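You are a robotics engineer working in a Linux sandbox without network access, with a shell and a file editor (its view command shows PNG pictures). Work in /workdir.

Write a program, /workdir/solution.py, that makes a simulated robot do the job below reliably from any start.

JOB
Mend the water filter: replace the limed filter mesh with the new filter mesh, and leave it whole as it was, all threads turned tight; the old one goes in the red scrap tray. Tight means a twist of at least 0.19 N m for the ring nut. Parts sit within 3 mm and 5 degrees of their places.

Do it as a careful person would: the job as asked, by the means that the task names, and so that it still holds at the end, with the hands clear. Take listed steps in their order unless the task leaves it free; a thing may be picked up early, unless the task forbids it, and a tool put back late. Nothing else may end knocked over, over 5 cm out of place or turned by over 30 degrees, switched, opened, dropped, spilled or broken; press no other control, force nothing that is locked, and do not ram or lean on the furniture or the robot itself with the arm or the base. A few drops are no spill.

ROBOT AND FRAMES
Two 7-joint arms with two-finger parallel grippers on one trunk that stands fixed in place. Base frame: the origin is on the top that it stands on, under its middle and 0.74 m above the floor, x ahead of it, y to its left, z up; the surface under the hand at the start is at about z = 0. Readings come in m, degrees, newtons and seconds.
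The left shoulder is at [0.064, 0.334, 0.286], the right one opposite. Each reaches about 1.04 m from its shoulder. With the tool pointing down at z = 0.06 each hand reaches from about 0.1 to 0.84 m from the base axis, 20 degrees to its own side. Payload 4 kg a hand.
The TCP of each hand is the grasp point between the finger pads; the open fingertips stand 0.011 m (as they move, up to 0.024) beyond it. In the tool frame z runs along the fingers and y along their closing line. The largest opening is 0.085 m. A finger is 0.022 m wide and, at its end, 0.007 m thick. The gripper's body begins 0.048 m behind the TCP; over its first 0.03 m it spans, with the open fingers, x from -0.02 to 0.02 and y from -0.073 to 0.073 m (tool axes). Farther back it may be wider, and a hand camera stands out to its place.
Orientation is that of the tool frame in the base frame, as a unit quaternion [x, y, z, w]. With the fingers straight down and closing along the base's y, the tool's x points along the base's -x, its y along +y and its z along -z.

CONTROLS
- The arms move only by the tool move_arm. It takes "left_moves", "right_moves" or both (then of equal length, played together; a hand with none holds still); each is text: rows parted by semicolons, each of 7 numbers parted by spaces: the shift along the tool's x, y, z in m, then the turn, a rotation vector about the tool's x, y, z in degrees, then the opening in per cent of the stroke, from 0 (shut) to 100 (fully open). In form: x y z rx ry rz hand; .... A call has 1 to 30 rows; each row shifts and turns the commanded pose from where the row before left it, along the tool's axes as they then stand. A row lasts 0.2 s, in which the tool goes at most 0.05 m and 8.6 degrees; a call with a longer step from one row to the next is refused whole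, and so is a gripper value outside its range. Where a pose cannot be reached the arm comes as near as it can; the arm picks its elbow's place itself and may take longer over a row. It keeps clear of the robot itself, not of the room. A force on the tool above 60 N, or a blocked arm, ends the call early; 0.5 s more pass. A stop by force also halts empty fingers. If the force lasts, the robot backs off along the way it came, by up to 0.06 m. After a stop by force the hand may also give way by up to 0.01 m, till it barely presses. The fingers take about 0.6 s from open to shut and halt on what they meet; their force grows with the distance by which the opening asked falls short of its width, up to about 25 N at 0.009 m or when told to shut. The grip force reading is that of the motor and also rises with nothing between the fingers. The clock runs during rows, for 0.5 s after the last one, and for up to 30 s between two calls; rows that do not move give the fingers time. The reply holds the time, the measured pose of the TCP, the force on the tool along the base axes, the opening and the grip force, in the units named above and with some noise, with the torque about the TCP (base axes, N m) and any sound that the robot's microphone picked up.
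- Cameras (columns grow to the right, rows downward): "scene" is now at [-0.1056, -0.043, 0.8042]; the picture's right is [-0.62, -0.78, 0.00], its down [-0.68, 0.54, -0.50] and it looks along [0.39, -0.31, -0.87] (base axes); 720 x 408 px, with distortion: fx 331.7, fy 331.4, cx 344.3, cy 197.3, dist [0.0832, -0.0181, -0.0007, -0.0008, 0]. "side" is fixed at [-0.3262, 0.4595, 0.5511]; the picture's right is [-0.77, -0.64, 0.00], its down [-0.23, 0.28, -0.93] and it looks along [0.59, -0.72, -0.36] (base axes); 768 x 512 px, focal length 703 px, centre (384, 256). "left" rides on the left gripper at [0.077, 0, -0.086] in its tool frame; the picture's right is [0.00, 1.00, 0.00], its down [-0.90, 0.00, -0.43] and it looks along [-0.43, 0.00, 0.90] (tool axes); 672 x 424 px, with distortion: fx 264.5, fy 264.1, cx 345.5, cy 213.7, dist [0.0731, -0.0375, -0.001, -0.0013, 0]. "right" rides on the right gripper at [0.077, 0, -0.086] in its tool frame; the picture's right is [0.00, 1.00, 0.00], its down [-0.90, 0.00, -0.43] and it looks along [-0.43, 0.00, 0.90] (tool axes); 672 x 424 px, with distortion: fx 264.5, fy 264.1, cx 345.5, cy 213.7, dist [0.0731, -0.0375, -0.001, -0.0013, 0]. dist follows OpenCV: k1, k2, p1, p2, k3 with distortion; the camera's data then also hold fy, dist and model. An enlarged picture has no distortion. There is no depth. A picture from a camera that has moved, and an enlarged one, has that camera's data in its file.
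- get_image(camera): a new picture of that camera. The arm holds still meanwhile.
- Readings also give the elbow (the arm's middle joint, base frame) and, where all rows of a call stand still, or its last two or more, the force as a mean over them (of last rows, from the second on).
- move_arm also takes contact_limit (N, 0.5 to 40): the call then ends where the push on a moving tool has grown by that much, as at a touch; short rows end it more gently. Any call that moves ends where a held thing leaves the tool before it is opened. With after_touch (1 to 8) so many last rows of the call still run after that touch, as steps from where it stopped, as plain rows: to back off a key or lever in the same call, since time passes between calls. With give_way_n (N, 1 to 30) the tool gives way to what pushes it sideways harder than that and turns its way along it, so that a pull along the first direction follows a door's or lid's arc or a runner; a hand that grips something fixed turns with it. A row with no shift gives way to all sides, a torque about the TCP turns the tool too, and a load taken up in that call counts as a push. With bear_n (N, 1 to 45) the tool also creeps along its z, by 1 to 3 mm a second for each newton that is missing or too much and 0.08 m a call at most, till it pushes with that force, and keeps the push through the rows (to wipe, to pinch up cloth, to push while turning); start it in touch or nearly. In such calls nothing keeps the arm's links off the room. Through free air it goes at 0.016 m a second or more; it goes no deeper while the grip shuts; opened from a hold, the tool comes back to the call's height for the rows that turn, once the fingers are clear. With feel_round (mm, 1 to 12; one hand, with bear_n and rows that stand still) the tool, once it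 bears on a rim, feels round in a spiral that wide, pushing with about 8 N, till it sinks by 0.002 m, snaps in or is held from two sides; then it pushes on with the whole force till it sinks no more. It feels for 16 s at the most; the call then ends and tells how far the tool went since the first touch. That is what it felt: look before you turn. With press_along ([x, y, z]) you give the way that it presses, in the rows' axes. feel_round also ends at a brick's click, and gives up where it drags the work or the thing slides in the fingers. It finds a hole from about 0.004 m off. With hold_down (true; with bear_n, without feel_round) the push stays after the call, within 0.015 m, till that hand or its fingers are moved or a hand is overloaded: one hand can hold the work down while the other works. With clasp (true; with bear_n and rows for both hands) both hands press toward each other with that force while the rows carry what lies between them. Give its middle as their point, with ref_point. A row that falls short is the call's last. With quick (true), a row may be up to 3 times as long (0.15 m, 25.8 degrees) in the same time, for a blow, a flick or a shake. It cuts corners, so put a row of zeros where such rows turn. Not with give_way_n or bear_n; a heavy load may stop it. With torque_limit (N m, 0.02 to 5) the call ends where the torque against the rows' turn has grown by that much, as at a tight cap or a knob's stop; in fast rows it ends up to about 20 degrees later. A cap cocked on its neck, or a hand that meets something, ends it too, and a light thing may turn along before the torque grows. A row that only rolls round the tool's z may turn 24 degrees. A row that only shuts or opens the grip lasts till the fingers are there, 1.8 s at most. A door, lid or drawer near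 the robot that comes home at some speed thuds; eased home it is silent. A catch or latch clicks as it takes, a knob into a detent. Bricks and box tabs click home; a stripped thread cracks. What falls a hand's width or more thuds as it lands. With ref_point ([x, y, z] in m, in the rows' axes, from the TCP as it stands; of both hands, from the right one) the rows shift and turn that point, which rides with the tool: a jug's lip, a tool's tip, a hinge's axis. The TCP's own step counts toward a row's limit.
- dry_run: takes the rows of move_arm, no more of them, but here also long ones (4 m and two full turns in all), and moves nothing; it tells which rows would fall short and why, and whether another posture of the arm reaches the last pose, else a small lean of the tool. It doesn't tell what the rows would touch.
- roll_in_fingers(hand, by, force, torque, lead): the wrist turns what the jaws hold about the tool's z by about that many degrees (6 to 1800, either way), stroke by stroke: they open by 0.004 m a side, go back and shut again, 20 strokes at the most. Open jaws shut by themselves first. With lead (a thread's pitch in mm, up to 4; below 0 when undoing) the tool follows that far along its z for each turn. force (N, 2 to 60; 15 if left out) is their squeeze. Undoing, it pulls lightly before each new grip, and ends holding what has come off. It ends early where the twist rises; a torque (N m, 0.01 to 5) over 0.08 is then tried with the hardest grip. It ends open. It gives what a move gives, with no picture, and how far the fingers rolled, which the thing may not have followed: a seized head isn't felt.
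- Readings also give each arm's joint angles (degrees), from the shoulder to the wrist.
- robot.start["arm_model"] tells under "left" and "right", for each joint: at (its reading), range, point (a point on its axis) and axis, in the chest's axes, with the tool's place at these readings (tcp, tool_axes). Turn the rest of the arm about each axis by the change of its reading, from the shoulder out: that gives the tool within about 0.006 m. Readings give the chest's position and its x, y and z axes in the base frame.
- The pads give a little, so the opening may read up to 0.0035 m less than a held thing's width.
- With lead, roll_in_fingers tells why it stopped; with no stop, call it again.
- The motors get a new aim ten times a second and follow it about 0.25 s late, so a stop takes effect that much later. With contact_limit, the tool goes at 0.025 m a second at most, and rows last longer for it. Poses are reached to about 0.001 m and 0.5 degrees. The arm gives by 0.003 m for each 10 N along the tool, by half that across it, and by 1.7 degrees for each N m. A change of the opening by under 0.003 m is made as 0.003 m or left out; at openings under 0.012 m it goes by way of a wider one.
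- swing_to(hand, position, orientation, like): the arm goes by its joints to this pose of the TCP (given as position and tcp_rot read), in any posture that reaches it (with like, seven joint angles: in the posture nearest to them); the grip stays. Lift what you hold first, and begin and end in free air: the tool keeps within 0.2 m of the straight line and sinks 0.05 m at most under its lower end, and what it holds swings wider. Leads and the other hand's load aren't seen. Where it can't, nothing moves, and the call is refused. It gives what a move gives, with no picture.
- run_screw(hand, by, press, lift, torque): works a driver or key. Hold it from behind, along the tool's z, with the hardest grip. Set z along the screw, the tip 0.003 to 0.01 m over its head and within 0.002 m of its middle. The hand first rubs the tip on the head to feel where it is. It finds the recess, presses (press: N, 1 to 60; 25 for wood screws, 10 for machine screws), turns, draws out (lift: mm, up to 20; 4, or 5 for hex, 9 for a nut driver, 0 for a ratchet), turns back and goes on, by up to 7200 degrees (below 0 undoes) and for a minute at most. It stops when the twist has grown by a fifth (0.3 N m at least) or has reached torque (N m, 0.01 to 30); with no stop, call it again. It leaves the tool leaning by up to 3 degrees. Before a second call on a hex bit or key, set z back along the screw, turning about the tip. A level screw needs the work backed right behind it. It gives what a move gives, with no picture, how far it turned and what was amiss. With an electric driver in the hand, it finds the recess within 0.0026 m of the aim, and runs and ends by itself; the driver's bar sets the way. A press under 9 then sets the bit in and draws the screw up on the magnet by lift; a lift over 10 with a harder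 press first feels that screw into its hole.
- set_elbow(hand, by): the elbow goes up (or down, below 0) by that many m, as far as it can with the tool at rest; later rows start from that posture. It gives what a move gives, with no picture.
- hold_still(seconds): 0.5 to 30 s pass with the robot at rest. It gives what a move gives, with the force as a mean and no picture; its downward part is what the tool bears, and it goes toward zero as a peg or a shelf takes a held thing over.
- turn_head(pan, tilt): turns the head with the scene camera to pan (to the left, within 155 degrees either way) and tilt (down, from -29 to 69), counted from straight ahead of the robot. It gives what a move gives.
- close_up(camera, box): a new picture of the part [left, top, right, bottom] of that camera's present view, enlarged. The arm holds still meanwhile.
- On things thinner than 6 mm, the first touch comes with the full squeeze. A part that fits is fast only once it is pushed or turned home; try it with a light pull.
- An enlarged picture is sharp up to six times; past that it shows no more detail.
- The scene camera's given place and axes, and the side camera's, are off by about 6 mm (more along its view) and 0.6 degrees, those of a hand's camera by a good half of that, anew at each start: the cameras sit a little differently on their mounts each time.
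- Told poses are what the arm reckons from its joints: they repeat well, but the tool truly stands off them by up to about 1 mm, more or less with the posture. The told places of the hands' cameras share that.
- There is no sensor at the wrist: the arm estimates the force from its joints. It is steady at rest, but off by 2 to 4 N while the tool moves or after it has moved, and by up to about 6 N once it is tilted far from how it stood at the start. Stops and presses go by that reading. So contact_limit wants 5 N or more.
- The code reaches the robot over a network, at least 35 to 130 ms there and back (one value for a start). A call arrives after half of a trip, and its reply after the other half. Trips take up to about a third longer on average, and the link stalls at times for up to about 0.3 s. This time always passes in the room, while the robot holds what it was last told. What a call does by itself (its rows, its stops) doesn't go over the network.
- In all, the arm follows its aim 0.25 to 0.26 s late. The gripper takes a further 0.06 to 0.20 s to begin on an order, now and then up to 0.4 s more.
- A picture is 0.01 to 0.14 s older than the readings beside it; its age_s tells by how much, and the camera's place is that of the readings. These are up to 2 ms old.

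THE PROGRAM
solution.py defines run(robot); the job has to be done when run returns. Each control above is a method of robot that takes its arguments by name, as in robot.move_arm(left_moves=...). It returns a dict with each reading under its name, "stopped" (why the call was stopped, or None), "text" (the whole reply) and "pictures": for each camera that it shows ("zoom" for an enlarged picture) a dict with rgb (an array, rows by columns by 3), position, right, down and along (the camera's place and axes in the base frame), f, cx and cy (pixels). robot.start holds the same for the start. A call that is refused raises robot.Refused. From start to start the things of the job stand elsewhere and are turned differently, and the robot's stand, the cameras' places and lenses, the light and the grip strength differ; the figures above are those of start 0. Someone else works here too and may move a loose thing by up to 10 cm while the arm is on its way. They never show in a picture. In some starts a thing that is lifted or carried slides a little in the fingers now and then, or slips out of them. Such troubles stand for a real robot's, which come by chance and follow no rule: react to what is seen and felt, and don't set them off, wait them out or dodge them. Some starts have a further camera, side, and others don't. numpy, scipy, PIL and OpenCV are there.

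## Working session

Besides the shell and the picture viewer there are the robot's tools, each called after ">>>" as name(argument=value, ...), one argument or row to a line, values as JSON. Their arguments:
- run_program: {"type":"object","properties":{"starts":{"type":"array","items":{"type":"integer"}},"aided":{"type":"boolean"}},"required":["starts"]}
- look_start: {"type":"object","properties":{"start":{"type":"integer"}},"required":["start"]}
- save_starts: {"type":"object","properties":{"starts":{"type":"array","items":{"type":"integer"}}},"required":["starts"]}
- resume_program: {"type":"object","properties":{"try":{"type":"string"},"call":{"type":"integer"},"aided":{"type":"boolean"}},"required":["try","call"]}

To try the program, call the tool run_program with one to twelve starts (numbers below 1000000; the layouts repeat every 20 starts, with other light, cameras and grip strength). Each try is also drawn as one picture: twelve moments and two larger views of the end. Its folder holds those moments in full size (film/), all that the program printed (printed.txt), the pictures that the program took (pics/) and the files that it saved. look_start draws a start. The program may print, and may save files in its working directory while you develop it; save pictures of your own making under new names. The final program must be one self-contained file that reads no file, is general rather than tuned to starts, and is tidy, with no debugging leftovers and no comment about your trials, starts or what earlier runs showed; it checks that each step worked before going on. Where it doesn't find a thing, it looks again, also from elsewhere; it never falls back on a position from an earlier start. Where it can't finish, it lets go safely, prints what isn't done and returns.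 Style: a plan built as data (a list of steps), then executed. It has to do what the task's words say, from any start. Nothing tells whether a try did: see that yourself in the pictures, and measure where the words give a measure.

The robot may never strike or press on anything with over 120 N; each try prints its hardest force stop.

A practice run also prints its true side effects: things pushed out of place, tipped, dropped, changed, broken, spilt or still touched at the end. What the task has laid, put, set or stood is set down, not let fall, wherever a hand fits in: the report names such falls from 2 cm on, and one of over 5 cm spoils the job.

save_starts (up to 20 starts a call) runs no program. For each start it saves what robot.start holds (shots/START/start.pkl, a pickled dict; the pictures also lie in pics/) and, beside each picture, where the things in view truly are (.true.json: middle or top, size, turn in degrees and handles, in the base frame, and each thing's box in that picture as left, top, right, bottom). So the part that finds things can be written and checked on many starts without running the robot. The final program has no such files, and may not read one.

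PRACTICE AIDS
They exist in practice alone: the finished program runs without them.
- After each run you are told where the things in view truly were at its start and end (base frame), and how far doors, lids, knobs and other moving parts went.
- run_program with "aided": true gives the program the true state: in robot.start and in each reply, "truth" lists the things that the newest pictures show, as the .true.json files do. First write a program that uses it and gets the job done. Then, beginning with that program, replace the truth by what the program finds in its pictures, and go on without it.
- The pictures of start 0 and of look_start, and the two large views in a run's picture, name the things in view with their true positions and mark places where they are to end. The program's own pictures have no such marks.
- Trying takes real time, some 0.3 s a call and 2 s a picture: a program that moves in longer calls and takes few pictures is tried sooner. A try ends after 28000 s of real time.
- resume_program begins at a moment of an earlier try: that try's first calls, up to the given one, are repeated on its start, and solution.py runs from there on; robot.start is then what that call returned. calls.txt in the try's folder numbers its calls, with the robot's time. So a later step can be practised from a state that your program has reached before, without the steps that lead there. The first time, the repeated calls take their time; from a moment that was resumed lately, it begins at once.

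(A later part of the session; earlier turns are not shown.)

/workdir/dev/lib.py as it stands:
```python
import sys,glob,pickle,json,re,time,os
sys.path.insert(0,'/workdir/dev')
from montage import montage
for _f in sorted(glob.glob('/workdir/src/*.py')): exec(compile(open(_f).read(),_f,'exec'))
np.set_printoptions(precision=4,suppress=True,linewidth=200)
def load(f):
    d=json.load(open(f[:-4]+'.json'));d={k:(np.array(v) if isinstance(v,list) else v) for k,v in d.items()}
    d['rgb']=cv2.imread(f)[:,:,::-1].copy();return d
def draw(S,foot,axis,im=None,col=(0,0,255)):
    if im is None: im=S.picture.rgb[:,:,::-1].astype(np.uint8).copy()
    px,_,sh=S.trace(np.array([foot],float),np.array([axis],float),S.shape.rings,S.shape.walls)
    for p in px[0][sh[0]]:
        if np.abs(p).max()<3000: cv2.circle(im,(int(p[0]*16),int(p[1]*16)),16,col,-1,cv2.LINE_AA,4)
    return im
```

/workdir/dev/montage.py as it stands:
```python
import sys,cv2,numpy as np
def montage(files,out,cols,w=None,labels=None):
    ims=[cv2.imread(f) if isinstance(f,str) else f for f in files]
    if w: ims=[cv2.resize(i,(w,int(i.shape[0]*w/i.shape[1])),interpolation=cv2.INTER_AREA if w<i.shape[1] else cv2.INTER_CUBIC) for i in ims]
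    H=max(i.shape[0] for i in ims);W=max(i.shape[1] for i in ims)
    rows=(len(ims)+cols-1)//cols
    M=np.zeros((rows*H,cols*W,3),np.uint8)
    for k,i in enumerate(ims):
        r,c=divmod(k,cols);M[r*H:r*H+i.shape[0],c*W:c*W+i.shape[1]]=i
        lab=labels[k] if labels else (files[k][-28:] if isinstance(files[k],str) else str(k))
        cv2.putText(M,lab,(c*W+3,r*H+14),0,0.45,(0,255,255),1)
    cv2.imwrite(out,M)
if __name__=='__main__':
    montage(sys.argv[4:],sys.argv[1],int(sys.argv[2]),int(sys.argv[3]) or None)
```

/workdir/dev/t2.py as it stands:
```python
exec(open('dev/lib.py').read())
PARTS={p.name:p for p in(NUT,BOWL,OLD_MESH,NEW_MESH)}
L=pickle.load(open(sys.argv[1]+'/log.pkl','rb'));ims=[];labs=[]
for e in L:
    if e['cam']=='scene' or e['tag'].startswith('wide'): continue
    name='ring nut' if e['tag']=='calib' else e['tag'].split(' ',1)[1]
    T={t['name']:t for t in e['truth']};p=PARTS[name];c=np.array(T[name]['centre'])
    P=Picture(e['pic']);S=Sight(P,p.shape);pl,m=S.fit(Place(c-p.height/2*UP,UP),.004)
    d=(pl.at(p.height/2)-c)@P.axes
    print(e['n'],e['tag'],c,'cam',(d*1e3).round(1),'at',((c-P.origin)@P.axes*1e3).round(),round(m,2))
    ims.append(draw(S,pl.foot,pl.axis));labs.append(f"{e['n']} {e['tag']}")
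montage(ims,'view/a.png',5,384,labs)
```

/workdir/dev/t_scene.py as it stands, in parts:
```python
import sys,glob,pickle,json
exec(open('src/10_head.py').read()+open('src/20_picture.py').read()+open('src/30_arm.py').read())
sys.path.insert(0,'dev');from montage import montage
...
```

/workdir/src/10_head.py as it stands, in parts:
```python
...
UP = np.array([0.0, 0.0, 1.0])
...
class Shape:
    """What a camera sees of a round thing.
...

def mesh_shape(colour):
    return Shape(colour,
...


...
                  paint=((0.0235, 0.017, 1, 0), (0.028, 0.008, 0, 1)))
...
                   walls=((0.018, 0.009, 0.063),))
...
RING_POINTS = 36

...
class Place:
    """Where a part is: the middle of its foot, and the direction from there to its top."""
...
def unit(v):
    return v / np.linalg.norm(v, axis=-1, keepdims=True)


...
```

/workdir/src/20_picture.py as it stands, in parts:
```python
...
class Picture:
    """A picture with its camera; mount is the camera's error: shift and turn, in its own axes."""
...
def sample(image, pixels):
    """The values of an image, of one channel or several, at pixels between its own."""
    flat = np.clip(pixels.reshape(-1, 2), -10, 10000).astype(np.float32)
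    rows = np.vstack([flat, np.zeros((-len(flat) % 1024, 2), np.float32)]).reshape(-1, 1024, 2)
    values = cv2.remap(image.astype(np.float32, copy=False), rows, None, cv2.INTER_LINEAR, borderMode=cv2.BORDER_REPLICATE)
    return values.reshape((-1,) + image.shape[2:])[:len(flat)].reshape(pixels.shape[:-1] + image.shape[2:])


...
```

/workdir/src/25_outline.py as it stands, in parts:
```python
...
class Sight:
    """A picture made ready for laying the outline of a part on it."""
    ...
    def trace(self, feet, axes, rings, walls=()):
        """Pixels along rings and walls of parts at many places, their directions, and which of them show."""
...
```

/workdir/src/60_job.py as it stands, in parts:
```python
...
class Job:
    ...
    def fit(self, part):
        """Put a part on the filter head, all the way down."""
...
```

View /workdir/view/b.png

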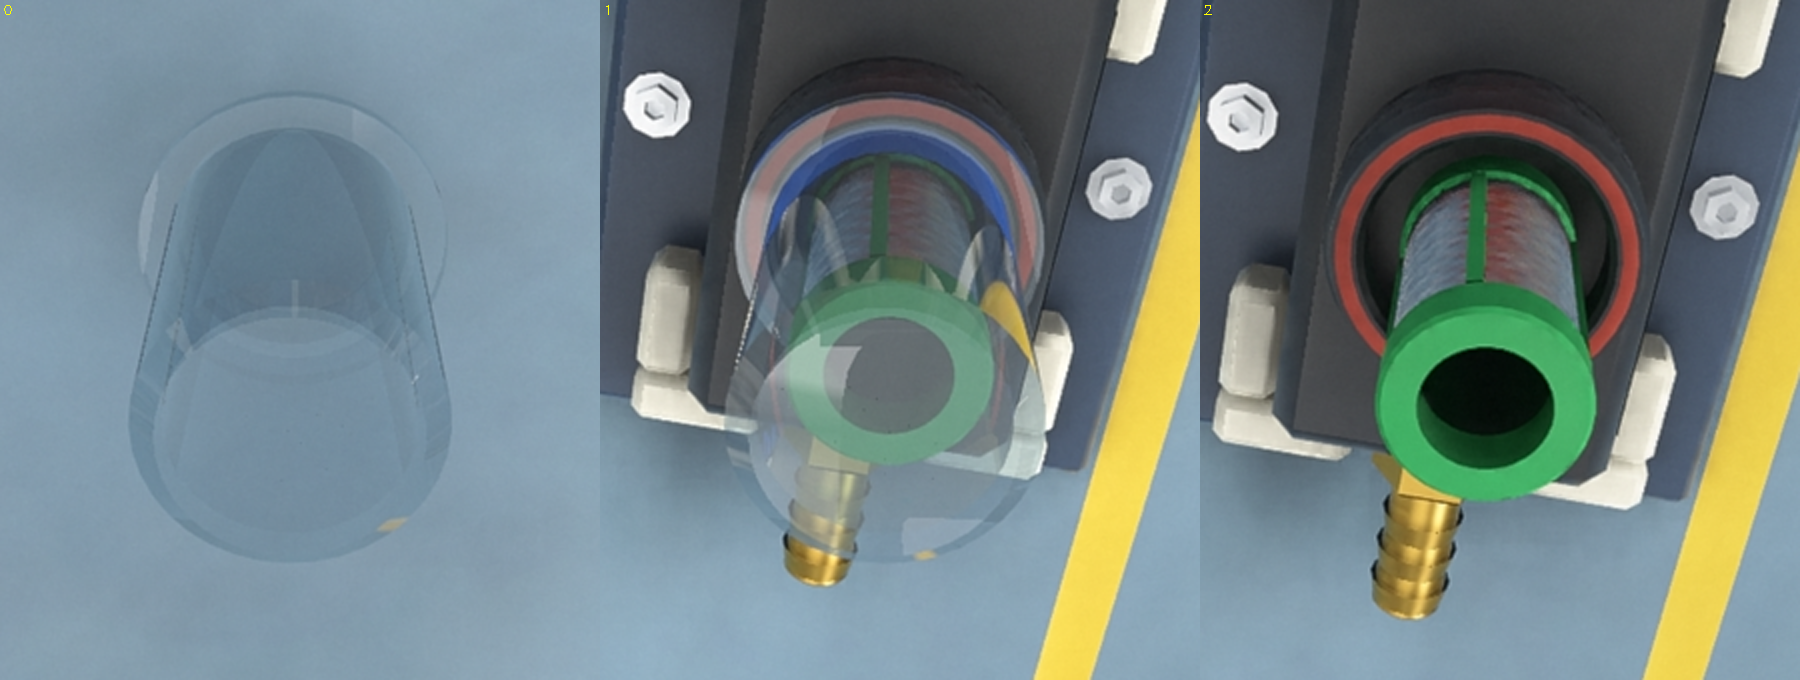

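```bash
cd /workdir && python3 - <<'E'
s=open('src/10_head.py').read()
i=s.index('def mesh_shape');j=s.index('RING_POINTS')
s=s[:i]+'''def mesh_shape(colour):
    return Shape(colour,
                 rings=((0.0125, 0.0534, 1, 1), (0.0077, 0.054, 1, 0), (0.0125, 0.046, 0, 1),
                        (0.0125, 0.0006, -1, 1), (0.0077, 0.0, -1, 0), (0.0125, 0.008, 0, 1)),
                 walls=((0.0125, 0.0, 0.008), (0.0116, 0.008, 0.046), (0.0125, 0.046, 0.054)),
                 paint=((0.01, 0.054, 1, 0), (0.0125, 0.05, 0, 1), (0.01, 0.0, -1, 0), (0.0125, 0.004, 0, 1)))


NUT_SHAPE = Shape("blue", rings=((0.0282, 0.017, 1, 1), (0.0195, 0.017, 1, 0), (0.0185, 0.016, 1, 0), (0.0282, 0.0, -1, 1)),
                  paint=((0.0235, 0.017, 1, 0), (0.028, 0.008, 0, 1)))
BOWL_SHAPE = Shape("clear", rings=((0.015, 0.066, 1, 1), (0.018, 0.063, 1, 1), (0.0225, 0.009, 0, 1), (0.018, 0.009, 0, 1)),
                   walls=((0.018, 0.009, 0.063),))
SEAL_SHAPE = Shape("red", rings=((0.019, 0.0, 1, 0), (0.0212, 0.0, 1, 0)), paint=((0.02, 0.0, 1, 0),))
'''+s[j:]
open('src/10_head.py','w').write(s)
E
python3 dev/t2.py runs/013_start4 | cut -c1-100; cat >> dev/t3.py <<'E'
E
python3 - <<'E'
exec(open('/workdir/dev/lib.py').read())
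np.set_printoptions(legacy='1.25')
L={e['n']:e for e in pickle.load(open('/workdir/runs/013_start4/log.pkl','rb'))}
mount=np.array([.0019,-.001,-.001,0,0,0])
rs=np.arange(.016,.026,.0001);hs=np.arange(-.004,.004,.0002);acc=0
for n in (85,113,121,135,64,140,151):
    P=Picture(L[n]['pic'],mount);S=Sight(P,SEAL_SHAPE);c=np.array([.165,-.2,.052])
    pl,m=S.fit(Place(c,UP),.002);p2,m2=S.fit(Place(c,UP),.002,shifts=np.eye(3)[:2]);print(n,(pl.foot-c)*1e3,round(m,2),(p2.foot-c)*1e3,round(m2,2))
    if n in(85,113,121):
        F=cv2.GaussianBlur(S.edges,(0,0),.8)*2
        px,on,sh=S.trace(p2.foot[None],UP[None],[(r,0,1,1) for r in rs])
        nr=-(unit(on)@[1,1j])**2;f=sample(F,px);a=np.tanh(f[...,0]*nr.real+f[...,1]*nr.imag).reshape(len(rs),-1).mean(-1)
        print('   ',[(round(rs[i]*1e3,1),round(a[i],2)) for i in np.flatnonzero((a==ndimage.maximum_filter(a,5))&(a>.2))])
for n in (64,140,85,121):
    P=Picture(L[n]['pic'],mount);S=Sight(P,BOWL_SHAPE);c=np.array([.165,-.2,.046])
    for k in (np.eye(3)[2:],np.eye(3)):
        pl,m=S.fit(Place(c,UP),.0015,shifts=k);print('bowl',n,(pl.foot-c)*1e3,round(m,2))
E
```

```text
10 calib [ 0.165 -0.2    0.052] cam [-1.9  0.7  0.9] at [ -2. -42. 261.] 0.55
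13 calib [ 0.165 -0.2    0.052] cam [-1.4 -0.1  0.1] at [  0.  -6. 190.] 0.4
16 calib [ 0.165 -0.2    0.052] cam [-1.6  0.8 -1.2] at [  0. -31. 244.] 0.54
20 calib [ 0.165 -0.2    0.052] cam [-1.  1.  0.] at [ -1.  -6. 190.] 0.49
24 calib [ 0.165 -0.2    0.052] cam [-1.5  1.1 -0.2] at [  0.  -7. 190.] 0.49
28 look ring nut [ 0.165 -0.2    0.052] cam [-1.9  0.8 -0.1] at [  0.  -4. 187.] 0.49
40 look ring nut [ 0.165 -0.2    0.057] cam [-1.7  1.2 -0.7] at [  0.  -2. 183.] 0.52
51 hand ring nut [ 0.249 -0.011  0.035] cam [-2.2  1.4  0.8] at [  1.  24. 127.] 0.77
58 look ring nut [ 0.249 -0.01   0.009] cam [-2.1  0.6  1.7] at [  1.  -5. 190.] 0.75
64 look filter bowl [ 0.165 -0.199  0.079] cam [ 1.2 -9.6 10.6] at [ -0.  -3. 186.] 0.37
73 hand filter bowl [0.249 0.11  0.062] cam [-1.6  1.1  1. ] at [  0.  28. 123.] 0.65
80 look filter bowl [0.25  0.11  0.033] cam [-1.5  0.4  1.3] at [  1.  -2. 187.] 0.74
85 look limed filter mesh [ 0.164 -0.199  0.07 ] cam [-2.2  0.1 -0.1] at [  1.   3. 193.] 0.93
94 hand limed filter mesh [ 0.198 -0.374  0.086] cam [-2.2  0.6  2.7] at [  1.  33. 129.] 0.55
98 look limed filter mesh [ 0.199 -0.374  0.031] cam [-1.7  1.7  0.7] at [  0.   4. 193.] 0.95
103 look new filter mesh [ 0.095 -0.095  0.027] cam [-1.5  0.9  1.8] at [  4.  -1. 192.] 0.87
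113 hand new filter mesh [ 0.165 -0.2    0.094] cam [-1.9  0.5  0.3] at [  1.  26. 127.] 0.76
121 look new filter mesh [ 0.164 -0.2    0.07 ] cam [-2.   0.8  0.7] at [  1.  -4. 191.] 0.86
125 look filter bowl [0.25  0.11  0.033] cam [-1.3  0.7  1.1] at [  1.  -4. 186.] 0.74
135 hand filter bowl [ 0.166 -0.201  0.141] cam [-1.6  1.3  1. ] at [  0.  26. 123.] 0.55
140 look filter bowl [ 0.165 -0.2    0.079] cam [ -2.1 -10.    2.2] at [  0.  -5. 186.] 0.39
144 look ring nut [ 0.249 -0.01   0.009] cam [-2.4  0.5  1.4] at [  1.  -4. 187.] 0.76
151 hand ring nut [ 0.164 -0.2    0.132] cam [-2.1  0.9  1. ] at [  1.  26. 124.] 0.7
158 look ring nut [ 0.165 -0.2    0.058] cam [-2.   0.6  1. ] at [  1.  -4. 187.] 0.5
162 look ring nut [ 0.165 -0.2    0.058] cam [-2.   0.8  1.2] at [  0.  -4. 187.] 0.52
170 look ring nut [ 0.165 -0.2    0.052] cam [-0.4  0.8  2.2] at [ -1.  -4. 189.] 0.49
85 [ 0.1761  0.1735 -0.0329] 0.68 [0.1769 0.1675 0.    ] 0.68
    [(16.9, 0.43), (17.3, 0.44), (18.5, 0.67), (21.5, 0.69), (23.1, 0.51)]
113 [-0.2228  0.299  -0.0325] 0.5 [-0.2174  0.2755  0.    ] 0.5
    [(18.6, 0.48), (21.5, 0.43)]
121 [-0.513   0.416  -0.4372] 0.41 [-0.4844  0.2502  0.    ] 0.41
    [(18.5, 0.43), (21.5, 0.41), (24.0, 0.25), (25.4, 0.2)]
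135 [-0.3775  0.1243 -0.3106] 0.41 [-0.3533  0.0158  0.    ] 0.4
64 [ 0.0428 -0.4482  1.7909] 0.3 [-0.087   0.0606  0.    ] 0.29
140 [-0.5039 -0.4902  1.8965] 0.32 [-0.5605  0.0538  0.    ] 0.31
151 [-0.7576 -0.9317  2.8432] 0.33 [-0.8496 -0.0759  0.    ] 0.33
bowl 64 [0.     0.     0.7025] 0.57
bowl 64 [-0.1488  0.6616 -0.4456] 0.62
bowl 140 [0.     0.     0.4795] 0.47
bowl 140 [-0.4956  0.462  -0.3024] 0.65
bowl 85 [  0.       0.     -12.0774] 0.6
bowl 85 [-0.6345 -0.1452 -6.2656] 0.66
bowl 121 [0.     0.     1.0361] 0.24
bowl 121 [-1.0747 -7.2624 -8.5146] 0.32
```

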